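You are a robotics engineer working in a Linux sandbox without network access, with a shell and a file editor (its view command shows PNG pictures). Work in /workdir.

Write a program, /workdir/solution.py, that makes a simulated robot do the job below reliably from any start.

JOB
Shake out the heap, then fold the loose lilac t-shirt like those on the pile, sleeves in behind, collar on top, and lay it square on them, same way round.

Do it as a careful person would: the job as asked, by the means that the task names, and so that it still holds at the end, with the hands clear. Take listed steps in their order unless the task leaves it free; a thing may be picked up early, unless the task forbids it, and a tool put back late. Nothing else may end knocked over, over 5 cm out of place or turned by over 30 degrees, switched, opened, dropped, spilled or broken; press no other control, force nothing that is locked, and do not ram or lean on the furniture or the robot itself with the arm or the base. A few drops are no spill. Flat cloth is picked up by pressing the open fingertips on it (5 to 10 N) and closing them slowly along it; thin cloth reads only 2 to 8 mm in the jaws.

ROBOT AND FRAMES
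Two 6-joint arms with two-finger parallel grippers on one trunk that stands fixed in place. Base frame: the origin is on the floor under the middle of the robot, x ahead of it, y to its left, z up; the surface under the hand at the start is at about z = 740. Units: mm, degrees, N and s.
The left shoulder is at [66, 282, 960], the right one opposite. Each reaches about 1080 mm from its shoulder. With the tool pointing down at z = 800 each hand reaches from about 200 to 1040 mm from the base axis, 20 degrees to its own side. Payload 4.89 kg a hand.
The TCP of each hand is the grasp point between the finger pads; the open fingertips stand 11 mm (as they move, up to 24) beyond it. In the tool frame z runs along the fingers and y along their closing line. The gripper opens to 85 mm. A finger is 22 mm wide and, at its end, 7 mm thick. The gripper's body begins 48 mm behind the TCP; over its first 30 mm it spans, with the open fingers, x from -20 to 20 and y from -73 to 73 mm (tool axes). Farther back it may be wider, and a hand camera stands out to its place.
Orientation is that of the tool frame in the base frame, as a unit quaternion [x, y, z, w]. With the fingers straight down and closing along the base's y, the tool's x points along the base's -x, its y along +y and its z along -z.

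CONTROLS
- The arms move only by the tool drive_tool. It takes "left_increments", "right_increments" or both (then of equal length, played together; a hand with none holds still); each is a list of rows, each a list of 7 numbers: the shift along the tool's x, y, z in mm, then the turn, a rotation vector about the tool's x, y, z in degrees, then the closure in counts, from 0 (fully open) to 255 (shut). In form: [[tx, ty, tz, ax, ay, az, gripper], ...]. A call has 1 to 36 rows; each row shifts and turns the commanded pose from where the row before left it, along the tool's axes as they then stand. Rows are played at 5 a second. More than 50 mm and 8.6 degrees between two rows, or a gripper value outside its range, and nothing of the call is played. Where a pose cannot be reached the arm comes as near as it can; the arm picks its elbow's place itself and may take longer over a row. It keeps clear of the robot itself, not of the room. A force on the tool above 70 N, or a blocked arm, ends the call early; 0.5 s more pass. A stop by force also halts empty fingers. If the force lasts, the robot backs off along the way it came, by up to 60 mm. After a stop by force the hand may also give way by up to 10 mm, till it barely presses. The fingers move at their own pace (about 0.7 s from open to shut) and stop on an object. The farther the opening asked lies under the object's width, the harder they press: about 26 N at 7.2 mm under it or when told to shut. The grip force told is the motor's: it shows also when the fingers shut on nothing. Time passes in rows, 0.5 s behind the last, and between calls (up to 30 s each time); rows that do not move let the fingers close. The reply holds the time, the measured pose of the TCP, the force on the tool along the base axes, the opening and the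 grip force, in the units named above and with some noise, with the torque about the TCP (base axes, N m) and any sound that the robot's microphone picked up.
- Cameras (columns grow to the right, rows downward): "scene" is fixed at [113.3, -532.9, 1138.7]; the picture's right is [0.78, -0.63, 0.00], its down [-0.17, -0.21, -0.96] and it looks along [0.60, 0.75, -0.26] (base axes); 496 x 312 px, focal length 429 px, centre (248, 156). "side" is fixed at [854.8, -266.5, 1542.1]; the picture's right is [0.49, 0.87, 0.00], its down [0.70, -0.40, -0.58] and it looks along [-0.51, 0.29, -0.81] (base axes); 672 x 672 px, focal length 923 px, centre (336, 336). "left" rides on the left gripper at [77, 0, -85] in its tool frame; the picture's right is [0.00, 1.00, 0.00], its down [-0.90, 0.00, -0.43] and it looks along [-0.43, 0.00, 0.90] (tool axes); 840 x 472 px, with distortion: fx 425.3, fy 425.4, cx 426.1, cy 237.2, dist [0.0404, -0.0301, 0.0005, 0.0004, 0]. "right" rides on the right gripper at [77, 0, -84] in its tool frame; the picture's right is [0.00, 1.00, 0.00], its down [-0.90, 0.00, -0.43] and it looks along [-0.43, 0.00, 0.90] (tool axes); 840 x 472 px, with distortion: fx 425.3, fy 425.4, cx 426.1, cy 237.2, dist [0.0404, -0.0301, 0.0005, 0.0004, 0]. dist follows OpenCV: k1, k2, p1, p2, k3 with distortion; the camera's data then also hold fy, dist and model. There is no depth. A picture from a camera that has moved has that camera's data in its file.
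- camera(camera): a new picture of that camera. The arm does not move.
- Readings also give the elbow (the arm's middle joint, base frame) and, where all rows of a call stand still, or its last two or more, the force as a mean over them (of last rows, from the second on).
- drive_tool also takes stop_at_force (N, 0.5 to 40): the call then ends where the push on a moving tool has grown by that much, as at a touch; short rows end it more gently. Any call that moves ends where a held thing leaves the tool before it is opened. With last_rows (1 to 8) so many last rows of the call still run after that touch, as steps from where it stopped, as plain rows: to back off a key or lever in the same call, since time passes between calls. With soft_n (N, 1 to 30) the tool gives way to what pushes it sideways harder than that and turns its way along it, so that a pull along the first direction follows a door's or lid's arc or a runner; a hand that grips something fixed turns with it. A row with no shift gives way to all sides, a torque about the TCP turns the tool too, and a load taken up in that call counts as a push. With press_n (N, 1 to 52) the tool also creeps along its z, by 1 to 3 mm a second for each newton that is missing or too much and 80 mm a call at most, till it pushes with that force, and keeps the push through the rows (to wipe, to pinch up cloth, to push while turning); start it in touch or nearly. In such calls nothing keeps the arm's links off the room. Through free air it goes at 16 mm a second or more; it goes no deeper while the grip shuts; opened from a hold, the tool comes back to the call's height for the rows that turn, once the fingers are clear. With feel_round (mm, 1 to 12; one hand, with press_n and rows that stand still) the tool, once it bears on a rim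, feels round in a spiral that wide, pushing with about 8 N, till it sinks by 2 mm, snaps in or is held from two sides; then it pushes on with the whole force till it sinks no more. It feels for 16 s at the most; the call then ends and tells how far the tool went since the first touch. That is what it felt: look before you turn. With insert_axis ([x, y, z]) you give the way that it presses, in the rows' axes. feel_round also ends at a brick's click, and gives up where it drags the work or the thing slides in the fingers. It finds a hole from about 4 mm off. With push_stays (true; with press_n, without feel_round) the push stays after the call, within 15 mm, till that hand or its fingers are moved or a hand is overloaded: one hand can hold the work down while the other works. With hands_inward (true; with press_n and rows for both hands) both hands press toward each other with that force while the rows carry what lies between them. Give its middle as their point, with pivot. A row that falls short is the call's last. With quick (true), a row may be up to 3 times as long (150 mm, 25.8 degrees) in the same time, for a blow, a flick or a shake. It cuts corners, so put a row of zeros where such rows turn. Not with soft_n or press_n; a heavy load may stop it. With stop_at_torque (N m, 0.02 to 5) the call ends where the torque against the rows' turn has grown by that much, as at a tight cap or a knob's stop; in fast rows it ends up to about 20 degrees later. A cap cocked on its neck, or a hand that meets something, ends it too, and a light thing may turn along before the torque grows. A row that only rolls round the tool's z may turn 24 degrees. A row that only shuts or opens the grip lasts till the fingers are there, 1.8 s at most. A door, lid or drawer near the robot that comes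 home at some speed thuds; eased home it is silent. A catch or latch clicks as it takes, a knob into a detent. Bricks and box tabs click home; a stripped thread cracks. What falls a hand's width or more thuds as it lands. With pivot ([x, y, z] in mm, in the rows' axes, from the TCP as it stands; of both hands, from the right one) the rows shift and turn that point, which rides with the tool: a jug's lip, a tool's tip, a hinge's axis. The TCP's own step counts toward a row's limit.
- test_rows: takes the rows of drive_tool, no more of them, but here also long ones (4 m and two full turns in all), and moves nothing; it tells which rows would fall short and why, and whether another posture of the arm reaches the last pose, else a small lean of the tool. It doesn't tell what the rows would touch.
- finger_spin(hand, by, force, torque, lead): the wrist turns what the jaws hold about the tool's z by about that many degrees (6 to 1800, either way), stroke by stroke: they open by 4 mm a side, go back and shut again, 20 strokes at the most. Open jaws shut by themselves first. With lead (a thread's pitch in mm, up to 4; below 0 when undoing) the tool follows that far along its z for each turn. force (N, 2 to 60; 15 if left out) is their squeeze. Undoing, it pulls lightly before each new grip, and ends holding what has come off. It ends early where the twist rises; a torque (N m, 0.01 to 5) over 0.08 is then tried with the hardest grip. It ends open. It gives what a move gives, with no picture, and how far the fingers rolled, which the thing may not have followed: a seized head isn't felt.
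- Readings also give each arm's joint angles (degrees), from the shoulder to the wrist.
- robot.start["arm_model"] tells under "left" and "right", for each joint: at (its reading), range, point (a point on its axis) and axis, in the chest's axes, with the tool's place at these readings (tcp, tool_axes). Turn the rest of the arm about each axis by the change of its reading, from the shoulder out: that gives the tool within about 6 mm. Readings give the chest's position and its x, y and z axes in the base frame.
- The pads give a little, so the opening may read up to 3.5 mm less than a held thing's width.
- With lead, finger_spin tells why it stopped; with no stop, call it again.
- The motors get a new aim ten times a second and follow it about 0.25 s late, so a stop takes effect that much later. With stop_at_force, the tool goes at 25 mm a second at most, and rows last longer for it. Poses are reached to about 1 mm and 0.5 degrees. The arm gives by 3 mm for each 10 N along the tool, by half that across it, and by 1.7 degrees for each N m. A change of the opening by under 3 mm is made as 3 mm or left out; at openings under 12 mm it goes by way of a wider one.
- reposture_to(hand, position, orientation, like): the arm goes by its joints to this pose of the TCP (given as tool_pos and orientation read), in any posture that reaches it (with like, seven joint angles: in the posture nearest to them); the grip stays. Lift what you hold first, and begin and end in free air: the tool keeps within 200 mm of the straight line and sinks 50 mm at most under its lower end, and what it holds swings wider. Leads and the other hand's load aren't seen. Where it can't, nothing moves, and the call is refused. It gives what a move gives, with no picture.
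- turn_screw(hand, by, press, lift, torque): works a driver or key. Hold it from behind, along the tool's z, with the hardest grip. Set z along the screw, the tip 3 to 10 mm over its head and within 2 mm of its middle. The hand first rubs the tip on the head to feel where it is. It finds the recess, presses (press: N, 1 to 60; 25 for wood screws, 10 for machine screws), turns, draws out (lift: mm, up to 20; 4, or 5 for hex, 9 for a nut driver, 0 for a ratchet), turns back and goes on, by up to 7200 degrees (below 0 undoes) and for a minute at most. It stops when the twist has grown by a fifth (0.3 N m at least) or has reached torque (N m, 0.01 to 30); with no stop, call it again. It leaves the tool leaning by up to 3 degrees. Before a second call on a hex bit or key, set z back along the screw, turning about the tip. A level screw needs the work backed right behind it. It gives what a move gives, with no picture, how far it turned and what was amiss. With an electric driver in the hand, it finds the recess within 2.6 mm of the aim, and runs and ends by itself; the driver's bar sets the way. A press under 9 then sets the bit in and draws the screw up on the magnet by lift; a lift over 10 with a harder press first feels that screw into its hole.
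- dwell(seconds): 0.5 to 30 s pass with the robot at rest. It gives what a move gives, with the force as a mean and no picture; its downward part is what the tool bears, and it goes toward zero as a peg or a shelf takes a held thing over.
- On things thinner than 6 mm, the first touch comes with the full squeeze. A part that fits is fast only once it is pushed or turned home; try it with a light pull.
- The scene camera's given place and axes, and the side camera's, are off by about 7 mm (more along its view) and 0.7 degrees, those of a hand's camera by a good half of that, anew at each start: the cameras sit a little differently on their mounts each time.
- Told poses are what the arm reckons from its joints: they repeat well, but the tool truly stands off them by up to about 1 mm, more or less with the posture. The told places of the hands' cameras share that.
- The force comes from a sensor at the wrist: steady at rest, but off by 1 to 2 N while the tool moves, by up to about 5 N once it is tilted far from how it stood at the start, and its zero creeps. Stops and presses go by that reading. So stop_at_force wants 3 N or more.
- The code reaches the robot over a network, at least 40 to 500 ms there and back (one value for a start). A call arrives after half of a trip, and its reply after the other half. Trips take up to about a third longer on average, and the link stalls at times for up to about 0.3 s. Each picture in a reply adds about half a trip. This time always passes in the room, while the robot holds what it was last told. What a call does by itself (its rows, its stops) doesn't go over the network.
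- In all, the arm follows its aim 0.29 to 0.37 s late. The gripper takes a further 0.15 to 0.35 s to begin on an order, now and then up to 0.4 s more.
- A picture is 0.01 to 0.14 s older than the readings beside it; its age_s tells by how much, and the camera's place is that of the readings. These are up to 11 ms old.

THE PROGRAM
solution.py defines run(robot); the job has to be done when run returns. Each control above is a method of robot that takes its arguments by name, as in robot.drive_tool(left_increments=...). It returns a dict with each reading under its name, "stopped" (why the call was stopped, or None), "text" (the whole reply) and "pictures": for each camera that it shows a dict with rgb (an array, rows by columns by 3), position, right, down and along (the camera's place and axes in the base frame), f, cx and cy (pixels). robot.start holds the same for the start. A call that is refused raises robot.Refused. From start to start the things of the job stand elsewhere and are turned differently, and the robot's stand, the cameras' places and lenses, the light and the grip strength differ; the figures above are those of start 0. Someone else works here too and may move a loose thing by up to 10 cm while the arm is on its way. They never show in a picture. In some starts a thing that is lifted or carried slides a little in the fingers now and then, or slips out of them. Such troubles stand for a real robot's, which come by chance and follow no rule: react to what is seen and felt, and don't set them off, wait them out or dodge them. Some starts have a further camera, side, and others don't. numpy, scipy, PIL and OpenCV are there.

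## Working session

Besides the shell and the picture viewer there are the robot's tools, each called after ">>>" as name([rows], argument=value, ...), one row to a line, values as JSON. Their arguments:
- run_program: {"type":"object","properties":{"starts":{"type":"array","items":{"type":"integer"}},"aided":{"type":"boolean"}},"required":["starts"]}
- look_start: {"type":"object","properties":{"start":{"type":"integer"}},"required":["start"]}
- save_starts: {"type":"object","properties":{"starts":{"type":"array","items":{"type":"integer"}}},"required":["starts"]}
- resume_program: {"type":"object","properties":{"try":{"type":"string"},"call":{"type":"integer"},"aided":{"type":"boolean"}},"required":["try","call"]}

Start 0 reads:
clock: 0.0
left_tool_pos: [706.7, 314.2, 986.8]
left_orientation: [0.0, 1.0, 0.0, 0.0]
left_contact_force: [0.0, 0.0, 0.0]
left_torque: [0.0, 0.0, 0.0]
left_finger_gap: 85.2
left_grasp_force: 0.1
left_joint angles: [-2.5, 23.4, 0.0, 84.7, 108.0, 90.0, -2.5]
left_elbow: [229.0, 420.1, 1350.0]
right_tool_pos: [522.2, -201.8, 1076.3]
right_orientation: [0.0, 1.0, 0.001, 0.0]
right_contact_force: [0.0, 0.0, 0.0]
right_torque: [0.0, 0.0, 0.0]
right_finger_gap: 85.2
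right_grasp_force: 0.0
right_joint angles: [10.0, 0.9, 0.0, 98.8, 99.8, 89.9, 10.0]
right_elbow: [66.1, -412.1, 1385.1]
chest position: [-0.1, -0.2, 960.0]
chest axes: [[1.0, 0.0, 0.0], [0.0, 1.0, 0.0], [0.0, 0.0, 1.0]]
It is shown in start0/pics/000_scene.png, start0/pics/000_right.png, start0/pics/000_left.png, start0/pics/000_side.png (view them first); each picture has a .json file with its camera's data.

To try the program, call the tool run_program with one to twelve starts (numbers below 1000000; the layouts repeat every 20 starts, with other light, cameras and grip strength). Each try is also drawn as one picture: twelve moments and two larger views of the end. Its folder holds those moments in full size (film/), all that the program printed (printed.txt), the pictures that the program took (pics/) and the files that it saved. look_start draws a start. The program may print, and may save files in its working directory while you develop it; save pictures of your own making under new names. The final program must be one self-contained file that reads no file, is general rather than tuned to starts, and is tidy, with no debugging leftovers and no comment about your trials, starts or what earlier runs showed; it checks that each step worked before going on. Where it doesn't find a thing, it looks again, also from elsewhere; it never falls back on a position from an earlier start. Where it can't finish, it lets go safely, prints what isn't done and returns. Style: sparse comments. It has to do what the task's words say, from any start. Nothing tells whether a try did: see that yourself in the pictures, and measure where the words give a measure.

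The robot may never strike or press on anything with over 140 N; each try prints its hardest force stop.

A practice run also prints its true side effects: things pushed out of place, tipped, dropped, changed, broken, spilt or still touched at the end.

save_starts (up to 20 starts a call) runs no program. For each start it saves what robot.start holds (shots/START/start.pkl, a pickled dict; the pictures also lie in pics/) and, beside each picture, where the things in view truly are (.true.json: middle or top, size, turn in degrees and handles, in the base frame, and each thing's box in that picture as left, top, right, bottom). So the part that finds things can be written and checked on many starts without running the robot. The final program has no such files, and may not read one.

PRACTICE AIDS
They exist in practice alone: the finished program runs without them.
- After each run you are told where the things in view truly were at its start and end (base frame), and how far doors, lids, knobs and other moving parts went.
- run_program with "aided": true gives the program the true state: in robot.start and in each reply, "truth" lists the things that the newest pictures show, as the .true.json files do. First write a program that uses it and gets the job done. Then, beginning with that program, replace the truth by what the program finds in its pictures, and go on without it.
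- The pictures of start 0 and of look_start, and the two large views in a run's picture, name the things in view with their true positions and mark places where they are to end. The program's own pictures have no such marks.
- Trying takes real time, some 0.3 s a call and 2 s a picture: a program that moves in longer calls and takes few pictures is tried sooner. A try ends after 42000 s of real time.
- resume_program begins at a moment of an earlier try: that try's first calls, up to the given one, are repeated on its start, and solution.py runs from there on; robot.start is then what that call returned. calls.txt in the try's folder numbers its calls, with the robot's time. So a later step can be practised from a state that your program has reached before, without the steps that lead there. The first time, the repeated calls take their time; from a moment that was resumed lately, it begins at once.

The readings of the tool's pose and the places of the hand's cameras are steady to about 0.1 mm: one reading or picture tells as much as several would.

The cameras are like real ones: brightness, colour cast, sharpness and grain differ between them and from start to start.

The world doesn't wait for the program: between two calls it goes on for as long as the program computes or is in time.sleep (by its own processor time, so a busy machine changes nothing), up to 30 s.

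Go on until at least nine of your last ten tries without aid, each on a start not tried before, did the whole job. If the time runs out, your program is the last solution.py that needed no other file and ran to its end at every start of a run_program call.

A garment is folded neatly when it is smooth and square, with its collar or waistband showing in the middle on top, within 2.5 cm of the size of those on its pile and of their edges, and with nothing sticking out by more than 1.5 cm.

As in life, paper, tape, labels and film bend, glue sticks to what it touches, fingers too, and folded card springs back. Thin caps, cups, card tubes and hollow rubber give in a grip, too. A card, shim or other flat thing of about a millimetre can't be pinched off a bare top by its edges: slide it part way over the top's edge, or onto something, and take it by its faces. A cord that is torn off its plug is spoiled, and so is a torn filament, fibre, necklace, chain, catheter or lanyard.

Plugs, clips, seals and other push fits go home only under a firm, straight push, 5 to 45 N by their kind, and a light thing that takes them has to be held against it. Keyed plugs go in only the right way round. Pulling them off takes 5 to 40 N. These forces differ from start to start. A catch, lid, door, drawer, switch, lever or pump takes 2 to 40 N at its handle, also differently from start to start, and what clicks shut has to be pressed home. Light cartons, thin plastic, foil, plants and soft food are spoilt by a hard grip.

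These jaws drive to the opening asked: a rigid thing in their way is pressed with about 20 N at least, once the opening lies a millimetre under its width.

```bash
cd /workdir; ls -laR . | head -50; nproc; free -g; python3 -c "import sys; print(sys.version)"; pip list 2>/dev/null
```

```text
.:
total 16
drwxr-xr-x  4 agent agent 4096 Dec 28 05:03 .
drwxr-xr-x 22 root  root  4096 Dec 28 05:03 ..
drwxr-xr-x  2 agent agent 4096 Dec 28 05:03 pics
drwxr-xr-x  3 agent agent 4096 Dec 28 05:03 start0

./pics:
total 8
drwxr-xr-x 2 agent agent 4096 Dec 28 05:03 .
drwxr-xr-x 4 agent agent 4096 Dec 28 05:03 ..

./start0:
total 12
drwxr-xr-x 3 agent agent 4096 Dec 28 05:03 .
drwxr-xr-x 4 agent agent 4096 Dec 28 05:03 ..
drwxr-xr-x 2 agent agent 4096 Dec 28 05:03 pics

./start0/pics:
total 1648
drwxr-xr-x 2 agent agent   4096 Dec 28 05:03 .
drwxr-xr-x 3 agent agent   4096 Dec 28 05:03 ..
-rw-r--r-- 1 agent agent    271 Jan  1  1970 000_left.json
-rw-r--r-- 1 agent agent 466116 Jan  1  1970 000_left.png
-rw-r--r-- 1 agent agent    266 Jan  1  1970 000_right.json
-rw-r--r-- 1 agent agent 422616 Jan  1  1970 000_right.png
-rw-r--r-- 1 agent agent    196 Jan  1  1970 000_scene.json
-rw-r--r-- 1 agent agent 209510 Jan  1  1970 000_scene.png
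-rw-r--r-- 1 agent agent    194 Jan  1  1970 000_side.json
-rw-r--r-- 1 agent agent 556123 Jan  1  1970 000_side.png
2
               total        used        free      shared  buff/cache   available
Mem:               3           0           3           0           0           3
Swap:              0           0           0
3.13.15 (main, Aug  5 2026, 12:25:43) [GCC 15.3.0]
```

View /workdir/start0/pics/000_scene.png

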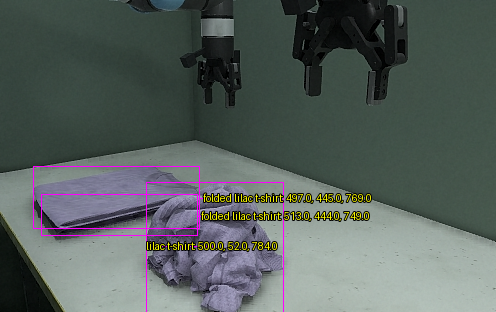

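View /workdir/start0/pics/000_side.png

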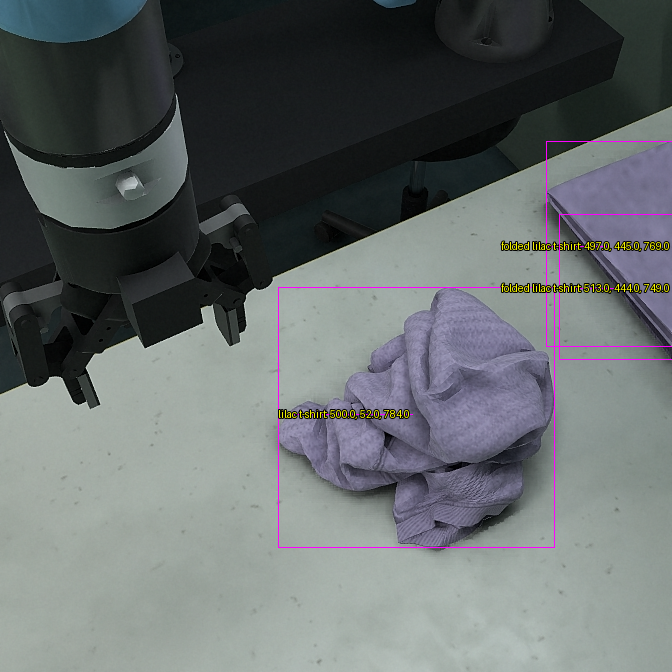

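View /workdir/start0/pics/000_left.png

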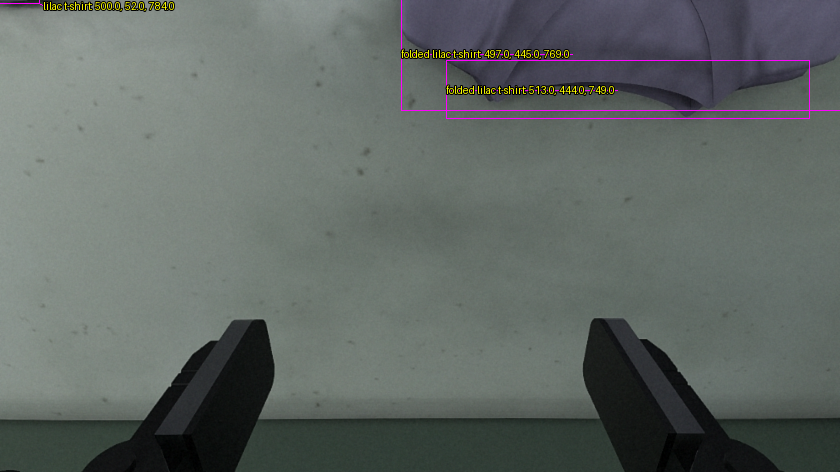

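View /workdir/start0/pics/000_right.png

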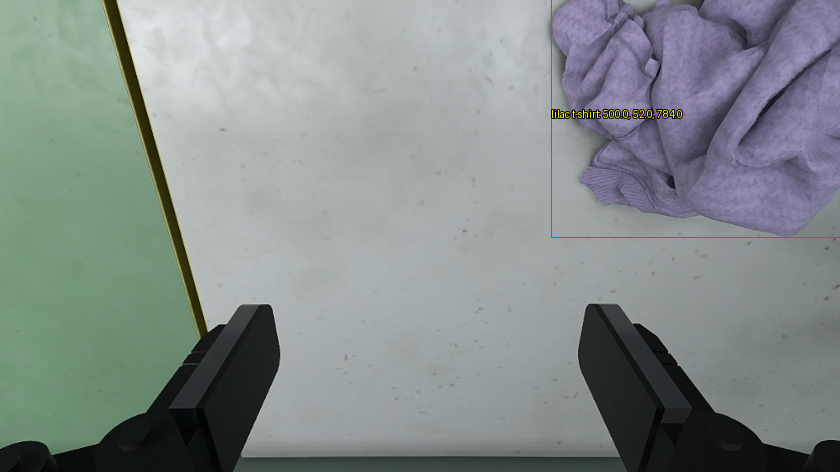

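>>> save_starts(starts=[0,1,2,3,4,5,6,7,8,9,10,11,12,13,14,15,16,17,18,19])

```text
shots/0: start.pkl, pics/000_scene.true.json, pics/000_right.true.json, pics/000_left.true.json, pics/000_side.true.json
shots/1: start.pkl, pics/000_scene.true.json, pics/000_right.true.json, pics/000_left.true.json, pics/000_side.true.json
shots/2: start.pkl, pics/000_scene.true.json, pics/000_right.true.json, pics/000_left.true.json, pics/000_side.true.json
shots/3: start.pkl, pics/000_scene.true.json, pics/000_right.true.json, pics/000_left.true.json, pics/000_side.true.json
shots/4: start.pkl, pics/000_scene.true.json, pics/000_right.true.json, pics/000_left.true.json, pics/000_side.true.json
shots/5: start.pkl, pics/000_scene.true.json, pics/000_right.true.json, pics/000_left.true.json, pics/000_side.true.json
shots/6: start.pkl, pics/000_scene.true.json, pics/000_right.true.json, pics/000_left.true.json, pics/000_side.true.json
shots/7: start.pkl, pics/000_scene.true.json, pics/000_right.true.json, pics/000_left.true.json, pics/000_side.true.json
shots/8: start.pkl, pics/000_scene.true.json, pics/000_right.true.json, pics/000_left.true.json, pics/000_side.true.json
shots/9: start.pkl, pics/000_scene.true.json, pics/000_right.true.json, pics/000_left.true.json, pics/000_side.true.json
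shots/10: start.pkl, pics/000_scene.true.json, pics/000_right.true.json, pics/000_left.true.json, pics/000_side.true.json
shots/11: start.pkl, pics/000_scene.true.json, pics/000_right.true.json, pics/000_left.true.json, pics/000_side.true.json
shots/12: start.pkl, pics/000_scene.true.json, pics/000_right.true.json, pics/000_left.true.json, pics/000_side.true.json
shots/13: start.pkl, pics/000_scene.true.json, pics/000_right.true.json, pics/000_left.true.json, pics/000_side.true.json
shots/14: start.pkl, pics/000_scene.true.json, pics/000_right.true.json, pics/000_left.true.json, pics/000_side.true.json
shots/15: start.pkl, pics/000_scene.true.json, pics/000_right.true.json, pics/000_left.true.json, pics/000_side.true.json
shots/16: start.pkl, pics/000_scene.true.json, pics/000_right.true.json, pics/000_left.true.json, pics/000_side.true.json
shots/17: start.pkl, pics/000_scene.true.json, pics/000_right.true.json, pics/000_left.true.json, pics/000_side.true.json
shots/18: start.pkl, pics/000_scene.true.json, pics/000_right.true.json, pics/000_left.true.json, pics/000_side.true.json
shots/19: start.pkl, pics/000_scene.true.json, pics/000_right.true.json, pics/000_left.true.json, pics/000_side.true.json
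```

```bash
cd /workdir; cat start0/pics/*.json; python3 -c "
import numpy, scipy, PIL, cv2
print(numpy.__version__, scipy.__version__, PIL.__version__, cv2.__version__)"; which gcc g++ cc clang; python3 -c "help('modules')" 2>/dev/null | head -100
```

```text
{"position": [629.8, 314.0, 1072.4], "right": [0.0007, 1.0, 0.0004], "down": [0.9023, -0.0008, 0.4311], "along": [0.4311, 0.0001, -0.9023], "f": 425.3, "cx": 426.1, "cy": 237.2, "fy": 425.4, "dist": [0.0404, -0.0301, 0.0005, 0.0004, 0], "model": "radial", "age_s": 0.079}{"position": [445.8, -202.9, 1161.1], "right": [0.0001, 1.0, 0.0023], "down": [0.9023, -0.001, 0.431], "along": [0.431, 0.002, -0.9023], "f": 425.3, "cx": 426.1, "cy": 237.2, "fy": 425.4, "dist": [0.0404, -0.0301, 0.0005, 0.0004, 0], "model": "radial", "age_s": 0.1}{"position": [113.3, -532.9, 1138.7], "right": [0.7793, -0.6267, 0.0], "down": [-0.165, -0.2052, -0.9647], "along": [0.6046, 0.7518, -0.2633], "f": 428.6, "cx": 248.0, "cy": 156.0, "age_s": 0.086}{"position": [854.8, -266.5, 1542.1], "right": [0.4949, 0.869, 0.0], "down": [0.705, -0.4014, -0.5847], "along": [-0.5081, 0.2893, -0.8112], "f": 923.2, "cx": 336.0, "cy": 336.0, "age_s": 0.092}2.3.5 1.16.1 12.3.0 4.12.0

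Please wait a moment while I gather a list of all available modules...

OpenGL              _stat               fcntl               readline
PIL                 _statistics         filecmp             reprlib
__future__          _string             fileinput           resource
__hello__           _strptime           fnmatch             rlcompleter
__phello__          _struct             fractions           robot_link
_abc                _suggestions        fsspec              runpy
_aix_support        _symtable           ftplib              sched
_android_support    _sysconfig          functools           scipy
_apple_support      _sysconfigdata__linux_x86_64-linux-gnu gc                  secrets
_ast                _testbuffer         genericpath         select
_asyncio            _testcapi           getopt              selectors
_bisect             _testclinic         getpass             shelve
_blake2             _testclinic_limited gettext             shlex
_bz2                _testexternalinspection glfw                shutil
_codecs             _testimportmultiple glob                signal
_codecs_cn          _testinternalcapi   graphlib            site
_codecs_hk          _testlimitedcapi    grp                 smtplib
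_codecs_iso2022     _testmultiphase     gzip                socket
_codecs_jp          _testsinglephase    hashlib             socketserver
_codecs_kr          _thread             heapq               sqlite3
_codecs_tw          _threading_local    hmac                sre_compile
_collections        _tokenize           html                sre_constants
_collections_abc    _tracemalloc        http                sre_parse
_colorize           _typing             idlelib             ssl
_compat_pickle      _uuid               imaplib             stat
_compression        _warnings           importlib           statistics
_contextvars        _weakref            importlib_resources string
_csv                _weakrefset         inspect             stringprep
_ctypes             _xxtestfuzz         io                  struct
_ctypes_test        _zoneinfo           ipaddress           subprocess
_curses             abc                 itertools           symtable
_curses_panel       absl                json                sys
_datetime           antigravity         keyword             sysconfig
_dbm                argparse            linecache           syslog
_decimal            array               locale              tabnanny
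_elementtree        ast                 logging             tarfile
_functools          asyncio             lzma                tempfile
_gdbm               atexit              mailbox             termios
_hashlib            base64              marshal             test
_heapq              bdb                 math                textwrap
_imp                binascii            mimetypes           this
_interpchannels     bisect              mmap                threading
_interpqueues       builtins            modulefinder        time
_interpreters       bz2                 mujoco              timeit
_io                 cProfile            multiprocessing     tkinter
_ios_support        calendar            netrc               token
_json               cmath               ntpath              tokenize
_locale             cmd                 nturl2path          tomllib
_lsprof             code                numbers             trace
_lzma               codecs              numpy               traceback
_markupbase         codeop              opcode              tracemalloc
_md5                collections         operator            tty
_multibytecodec     colorsys            optparse            turtle
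_multiprocessing    compileall          os                  turtledemo
_opcode             concurrent          pathlib             types
_opcode_metadata    configparser        pdb                 typing
_operator           contextlib          pickle              typing_extensions
_osx_support        contextvars         pickletools         unicodedata
_pickle             copy                pkgutil             unittest
_posixshmem         copyreg             platform            urllib
_posixsubprocess    csv                 plistlib            uuid
_py_abc             ctypes              poplib              venv
_pydatetime         curses              posix               warnings
_pydecimal          cv2                 posixpath           wave
_pyio               dataclasses         pprint              weakref
_pylong             datetime            profile             webbrowser
_pyrepl             dbm                 pstats              wsgiref
_queue              decimal             pty                 xml
_random             difflib             pwd                 xmlrpc
_sha1               dis                 py_compile          xxlimited
_sha2               doctest             pyclbr              xxlimited_35
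_sha3               email               pydoc               xxsubtype
_signal             encodings           pydoc_data          zipapp
_sitebuiltins       ensurepip           pyexpat             zipfile
_socket             enum                queue               zipimport
_sqlite3            errno               quopri              zipp
_sre                etils               random              zlib
_ssl                faulthandler        re                  zoneinfo

Enter any module name to get more help.  Or, type "modules spam" to search
for modules whose name or summary contain the string "spam".
which: no gcc in (/usr/local/sbin:/usr/local/bin:/usr/sbin:/usr/bin:/sbin:/bin)
which: no g++ in (/usr/local/sbin:/usr/local/bin:/usr/sbin:/usr/bin:/sbin:/bin)
which: no cc in (/usr/local/sbin:/usr/local/bin:/usr/sbin:/usr/bin:/sbin:/bin)
which: no clang in (/usr/local/sbin:/usr/local/bin:/usr/sbin:/usr/bin:/sbin:/bin)
```

```bash
cd /workdir; ls shots/0 shots/0/pics; for i in 0 1; do for f in shots/$i/pics/*.true.json; do echo $f; cat $f; echo; done; done; python3 -c "
import pickle
d=pickle.load(open('shots/0/start.pkl','rb'))
for k,v in d.items():
    if k!='pictures': print(k,':',v)
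for k,v in d['pictures'].items():
    print(k,{a:(b if a!='rgb' else b.shape) for a,b in v.items()})
"
```

```text
shots/0:
pics
start.pkl

shots/0/pics:
000_left.json
000_left.png
000_left.true.json
000_right.json
000_right.png
000_right.true.json
000_scene.json
000_scene.png
000_scene.true.json
000_side.json
000_side.png
000_side.true.json
shots/0/pics/000_left.true.json
{"time_s": 0.0, "things": [{"name": "lilac t-shirt", "centre": [500.0, 52.0, 784.0], "corners": [[409.0, 123.0, 743.0], [434.0, -93.0, 747.0], [609.0, -19.0, 750.0], [563.0, 128.0, 802.0]], "top_z": 884.0, "own_corners": [[406.0, 44.0, 744.0], [510.0, 71.0, 742.0], [419.0, -73.0, 752.0], [431.0, 112.0, 741.0]], "lies_open": 0.12, "neck": [609.0, 21.0, 745.0], "box": [-2, -6, 39, 3]}, {"name": "folded lilac t-shirt", "centre": [497.0, 445.0, 769.0], "size": [286.0, 372.0, 20.0], "yaw": -93.0, "tilt": 0, "foot_top_z": [760.0, 779.0], "box": [401, -7, 859, 110]}, {"name": "folded lilac t-shirt", "centre": [513.0, 444.0, 749.0], "size": [286.0, 372.0, 20.0], "yaw": -96.0, "tilt": 0, "foot_top_z": [736.0, 762.0], "box": [446, 60, 809, 118]}]}
shots/0/pics/000_right.true.json
{"time_s": 0.0, "things": [{"name": "lilac t-shirt", "centre": [500.0, 52.0, 784.0], "corners": [[409.0, 123.0, 743.0], [434.0, -93.0, 747.0], [609.0, -19.0, 750.0], [563.0, 128.0, 802.0]], "top_z": 884.0, "own_corners": [[406.0, 44.0, 744.0], [510.0, 71.0, 742.0], [419.0, -73.0, 752.0], [431.0, 112.0, 741.0]], "lies_open": 0.12, "neck": [609.0, 21.0, 745.0], "box": [551, -8, 860, 237]}, {"name": "folded lilac t-shirt", "centre": [497.0, 445.0, 769.0], "size": [286.0, 372.0, 20.0], "yaw": -93.0, "tilt": 0, "foot_top_z": [760.0, 779.0]}, {"name": "folded lilac t-shirt", "centre": [513.0, 444.0, 749.0], "size": [286.0, 372.0, 20.0], "yaw":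 -96.0, "tilt": 0, "foot_top_z": [736.0, 762.0]}]}
shots/0/pics/000_scene.true.json
{"time_s": 0.0, "things": [{"name": "lilac t-shirt", "centre": [500.0, 52.0, 784.0], "corners": [[409.0, 123.0, 743.0], [434.0, -93.0, 747.0], [609.0, -19.0, 750.0], [563.0, 128.0, 802.0]], "top_z": 884.0, "own_corners": [[406.0, 44.0, 744.0], [510.0, 71.0, 742.0], [419.0, -73.0, 752.0], [431.0, 112.0, 741.0]], "lies_open": 0.12, "neck": [609.0, 21.0, 745.0], "box": [146, 182, 283, 312]}, {"name": "folded lilac t-shirt", "centre": [497.0, 445.0, 769.0], "size": [286.0, 372.0, 20.0], "yaw": -93.0, "tilt": 0, "foot_top_z": [760.0, 779.0], "box": [33, 166, 199, 228]}, {"name": "folded lilac t-shirt", "centre": [513.0, 444.0, 749.0], "size": [286.0, 372.0, 20.0], "yaw": -96.0, "tilt": 0, "foot_top_z": [736.0, 762.0], "box": [41, 194, 197, 235]}]}
shots/0/pics/000_side.true.json
{"time_s": 0.0, "things": [{"name": "lilac t-shirt", "centre": [500.0, 52.0, 784.0], "corners": [[409.0, 123.0, 743.0], [434.0, -93.0, 747.0], [609.0, -19.0, 750.0], [563.0, 128.0, 802.0]], "top_z": 884.0, "own_corners": [[406.0, 44.0, 744.0], [510.0, 71.0, 742.0], [419.0, -73.0, 752.0], [431.0, 112.0, 741.0]], "lies_open": 0.12, "neck": [609.0, 21.0, 745.0], "box": [278, 287, 554, 547]}, {"name": "folded lilac t-shirt", "centre": [497.0, 445.0, 769.0], "size": [286.0, 372.0, 20.0], "yaw": -93.0, "tilt": 0, "foot_top_z": [760.0, 779.0], "box": [546, 141, 672, 346]}, {"name": "folded lilac t-shirt", "centre": [513.0, 444.0, 749.0], "size": [286.0, 372.0, 20.0], "yaw": -96.0, "tilt": 0, "foot_top_z": [736.0, 762.0], "box": [559, 214, 672, 359]}]}
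shots/1/pics/000_left.true.json
{"time_s": 0.0, "things": [{"name": "lilac t-shirt", "centre": [500.0, 52.0, 784.0], "corners": [[409.0, 123.0, 743.0], [434.0, -93.0, 747.0], [609.0, -19.0, 750.0], [563.0, 128.0, 802.0]], "top_z": 884.0, "own_corners": [[406.0, 44.0, 744.0], [510.0, 71.0, 742.0], [419.0, -73.0, 752.0], [431.0, 112.0, 741.0]], "lies_open": 0.12, "neck": [609.0, 21.0, 745.0], "box": [10, -8, 347, 199]}, {"name": "folded lilac t-shirt", "centre": [536.0, 338.0, 769.0], "size": [286.0, 372.0, 20.0], "yaw": -83.0, "tilt": 0, "foot_top_z": [760.0, 779.0], "box": [399, -7, 803, 295]}, {"name": "folded lilac t-shirt", "centre": [550.0, 351.0, 749.0], "size": [286.0, 372.0, 20.0], "yaw": -86.0, "tilt": 0, "foot_top_z": [736.0, 762.0]}]}
shots/1/pics/000_right.true.json
{"time_s": 0.0, "things": [{"name": "lilac t-shirt", "centre": [500.0, 52.0, 784.0], "corners": [[409.0, 123.0, 743.0], [434.0, -93.0, 747.0], [609.0, -19.0, 750.0], [563.0, 128.0, 802.0]], "top_z": 884.0, "own_corners": [[406.0, 44.0, 744.0], [510.0, 71.0, 742.0], [419.0, -73.0, 752.0], [431.0, 112.0, 741.0]], "lies_open": 0.12, "neck": [609.0, 21.0, 745.0], "box": [716, -8, 856, 15]}, {"name": "folded lilac t-shirt", "centre": [536.0, 338.0, 769.0], "size": [286.0, 372.0, 20.0], "yaw": -83.0, "tilt": 0, "foot_top_z": [760.0, 779.0]}, {"name": "folded lilac t-shirt", "centre": [550.0, 351.0, 749.0], "size": [286.0, 372.0, 20.0], "yaw": -86.0, "tilt": 0, "foot_top_z": [736.0, 762.0]}]}
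shots/1/pics/000_scene.true.json
{"time_s": 0.0, "things": [{"name": "lilac t-shirt", "centre": [500.0, 52.0, 784.0], "corners": [[409.0, 123.0, 743.0], [434.0, -93.0, 747.0], [609.0, -19.0, 750.0], [563.0, 128.0, 802.0]], "top_z": 884.0, "own_corners": [[406.0, 44.0, 744.0], [510.0, 71.0, 742.0], [419.0, -73.0, 752.0], [431.0, 112.0, 741.0]], "lies_open": 0.12, "neck": [609.0, 21.0, 745.0], "box": [109, 180, 241, 304]}, {"name": "folded lilac t-shirt", "centre": [536.0, 338.0, 769.0], "size": [286.0, 372.0, 20.0], "yaw": -83.0, "tilt": 0, "foot_top_z": [760.0, 779.0], "box": [39, 175, 214, 238]}, {"name": "folded lilac t-shirt", "centre": [550.0, 351.0, 749.0], "size": [286.0, 372.0, 20.0], "yaw": -86.0, "tilt": 0, "foot_top_z": [736.0, 762.0], "box": [44, 209, 109, 245]}]}
shots/1/pics/000_side.true.json
{"time_s": 0.0, "things": [{"name": "lilac t-shirt", "centre": [500.0, 52.0, 784.0], "corners": [[409.0, 123.0, 743.0], [434.0, -93.0, 747.0], [609.0, -19.0, 750.0], [563.0, 128.0, 802.0]], "top_z": 884.0, "own_corners": [[406.0, 44.0, 744.0], [510.0, 71.0, 742.0], [419.0, -73.0, 752.0], [431.0, 112.0, 741.0]], "lies_open": 0.12, "neck": [609.0, 21.0, 745.0], "box": [232, 346, 504, 562]}, {"name": "folded lilac t-shirt", "centre": [536.0, 338.0, 769.0], "size": [286.0, 372.0, 20.0], "yaw": -83.0, "tilt": 0, "foot_top_z": [760.0, 779.0], "box": [393, 476, 672, 672]}, {"name": "folded lilac t-shirt", "centre": [550.0, 351.0, 749.0], "size": [286.0, 372.0, 20.0], "yaw": -86.0, "tilt": 0, "foot_top_z": [736.0, 762.0]}]}
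stopped : None
text : clock: 0.0
left_tool_pos: [706.7, 314.2, 986.8]
left_orientation: [0.0, 1.0, 0.0, 0.0]
left_contact_force: [0.0, 0.0, 0.0]
left_torque: [0.0, 0.0, 0.0]
left_finger_gap: 85.2
left_grasp_force: 0.1
left_joint angles: [-2.5, 23.4, 0.0, 84.7, 108.0, 90.0, -2.5]
left_elbow: [229.0, 420.1, 1350.0]
right_tool_pos: [522.2, -201.8, 1076.3]
right_orientation: [0.0, 1.0, 0.001, 0.0]
right_contact_force: [0.0, 0.0, 0.0]
right_torque: [0.0, 0.0, 0.0]
right_finger_gap: 85.2
right_grasp_force: 0.0
right_joint angles: [10.0, 0.9, 0.0, 98.8, 99.8, 89.9, 10.0]
right_elbow: [66.1, -412.1, 1385.1]
chest position: [-0.1, -0.2, 960.0]
chest axes: [[1.0, 0.0, 0.0], [0.0, 1.0, 0.0], [0.0, 0.0, 1.0]]
clock : 0.0
left_tool_pos : [706.7, 314.2, 986.8]
left_orientation : [0.0, 1.0, 0.0, 0.0]
left_contact_force : [0.0, 0.0, 0.0]
left_torque : [0.0, 0.0, 0.0]
left_finger_gap : 85.2
left_grasp_force : 0.1
left_joint angles : [-2.5, 23.4, 0.0, 84.7, 108.0, 90.0, -2.5]
left_elbow : [229.0, 420.1, 1350.0]
right_tool_pos : [522.2, -201.8, 1076.3]
right_orientation : [0.0, 1.0, 0.001, 0.0]
right_contact_force : [0.0, 0.0, 0.0]
right_torque : [0.0, 0.0, 0.0]
right_finger_gap : 85.2
right_grasp_force : 0.0
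right_joint angles : [10.0, 0.9, 0.0, 98.8, 99.8, 89.9, 10.0]
right_elbow : [66.1, -412.1, 1385.1]
chest position : [-0.1, -0.2, 960.0]
chest axes : [[1.0, 0.0, 0.0], [0.0, 1.0, 0.0], [0.0, 0.0, 1.0]]
arm_model : {'left': {'at': [-2.53, 23.36, 0.0, 84.67, 108.04, 89.99, -2.54], 'range': [[-170.0, 170.0], [-95.0, 112.0], [0.0, 0.0], [2.0, 164.0], [-66.0, 273.0], [-170.0, 170.0], [-175.0, 175.0]], 'point': [[60.0, 420.0, 0.0], [66.1, 282.1, 0.0], [66.1, 282.1, 0.0], [228.7, 420.5, 390.2], [601.1, 436.9, 268.9], [606.7, 310.1, 268.9], [706.6, 314.5, 168.9]], 'axis': [[0.0, 0.0, -1.0], [-0.0442, 0.999, 0.0], [0.0, 0.0, 0.0], [-0.0442, 0.999, 0.0], [0.0442, -0.999, 0.0], [0.999, 0.0442, 0.0002], [-0.0003, 0.0002, 1.0]], 'slides': [False, False, False, False, False, False, False], 'tcp': [706.6, 314.4, 26.8], 'tool_axes': [[-1.0, 0.0, -0.0003], [0.0, 1.0, -0.0002], [0.0003, -0.0002, -1.0]]}, 'right': {'at': [10.04, 0.95, 0.0, 98.83, 99.79, 89.92, 10.0], 'range': [[-170.0, 170.0], [-95.0, 112.0], [0.0, 0.0], [2.0, 164.0], [-66.0, 273.0], [-170.0, 170.0], [-175.0, 175.0]], 'point': [[60.0, -420.0, 0.0], [35.9, -284.1, 0.0], [35.9, -284.1, 0.0], [65.7, -411.9, 424.9], [446.1, -344.5, 358.4], [424.0, -219.5, 358.4], [522.4, -201.9, 258.4]], 'axis': [[0.0, 0.0, 1.0], [-0.1743, 0.9847, 0.0], [0.0, 0.0, 0.0], [-0.1743, 0.9847, 0.0], [0.1743, -0.9847, 0.0], [-0.9847, -0.1743, -0.0002], [-0.0001, 0.0014, -1.0]], 'slides': [False, False, False, False, False, False, False], 'tcp': [522.4, -201.7, 116.4], 'tool_axes': [[-1.0, -0.0006, 0.0001], [-0.0006, 1.0, 0.0014], [-0.0001, 0.0014, -1.0]]}}
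scene {'position': array([ 113.3, -532.9, 1138.7]), 'right': array([ 0.7793, -0.6267,  0.    ]), 'down': array([-0.165 , -0.2052, -0.9647]), 'along': array([ 0.6046,  0.7518, -0.2633]), 'f': 428.6, 'cx': 248.0, 'cy': 156.0, 'age_s': 0.086, 'rgb': (312, 496, 3)}
right {'position': array([ 445.8, -202.9, 1161.1]), 'right': array([1.0e-04, 1.0e+00, 2.3e-03]), 'down': array([ 0.9023, -0.001 ,  0.431 ]), 'along': array([ 0.431 ,  0.002 , -0.9023]), 'f': 425.3, 'cx': 426.1, 'cy': 237.2, 'fy': 425.4, 'dist': array([ 0.0404, -0.0301,  0.0005,  0.0004,  0.    ]), 'model': 'radial', 'age_s': 0.1, 'rgb': (472, 840, 3)}
left {'position': array([ 629.8,  314. , 1072.4]), 'right': array([7.e-04, 1.e+00, 4.e-04]), 'down': array([ 9.023e-01, -8.000e-04,  4.311e-01]), 'along': array([ 4.311e-01,  1.000e-04, -9.023e-01]), 'f': 425.3, 'cx': 426.1, 'cy': 237.2, 'fy': 425.4, 'dist': array([ 0.0404, -0.0301,  0.0005,  0.0004,  0.    ]), 'model': 'radial', 'age_s': 0.079, 'rgb': (472, 840, 3)}
side {'position': array([ 854.8, -266.5, 1542.1]), 'right': array([0.4949, 0.869 , 0.    ]), 'down': array([ 0.705 , -0.4014, -0.5847]), 'along': array([-0.5081,  0.2893, -0.8112]), 'f': 923.2, 'cx': 336.0, 'cy': 336.0, 'age_s': 0.092, 'rgb': (672, 672, 3)}
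```

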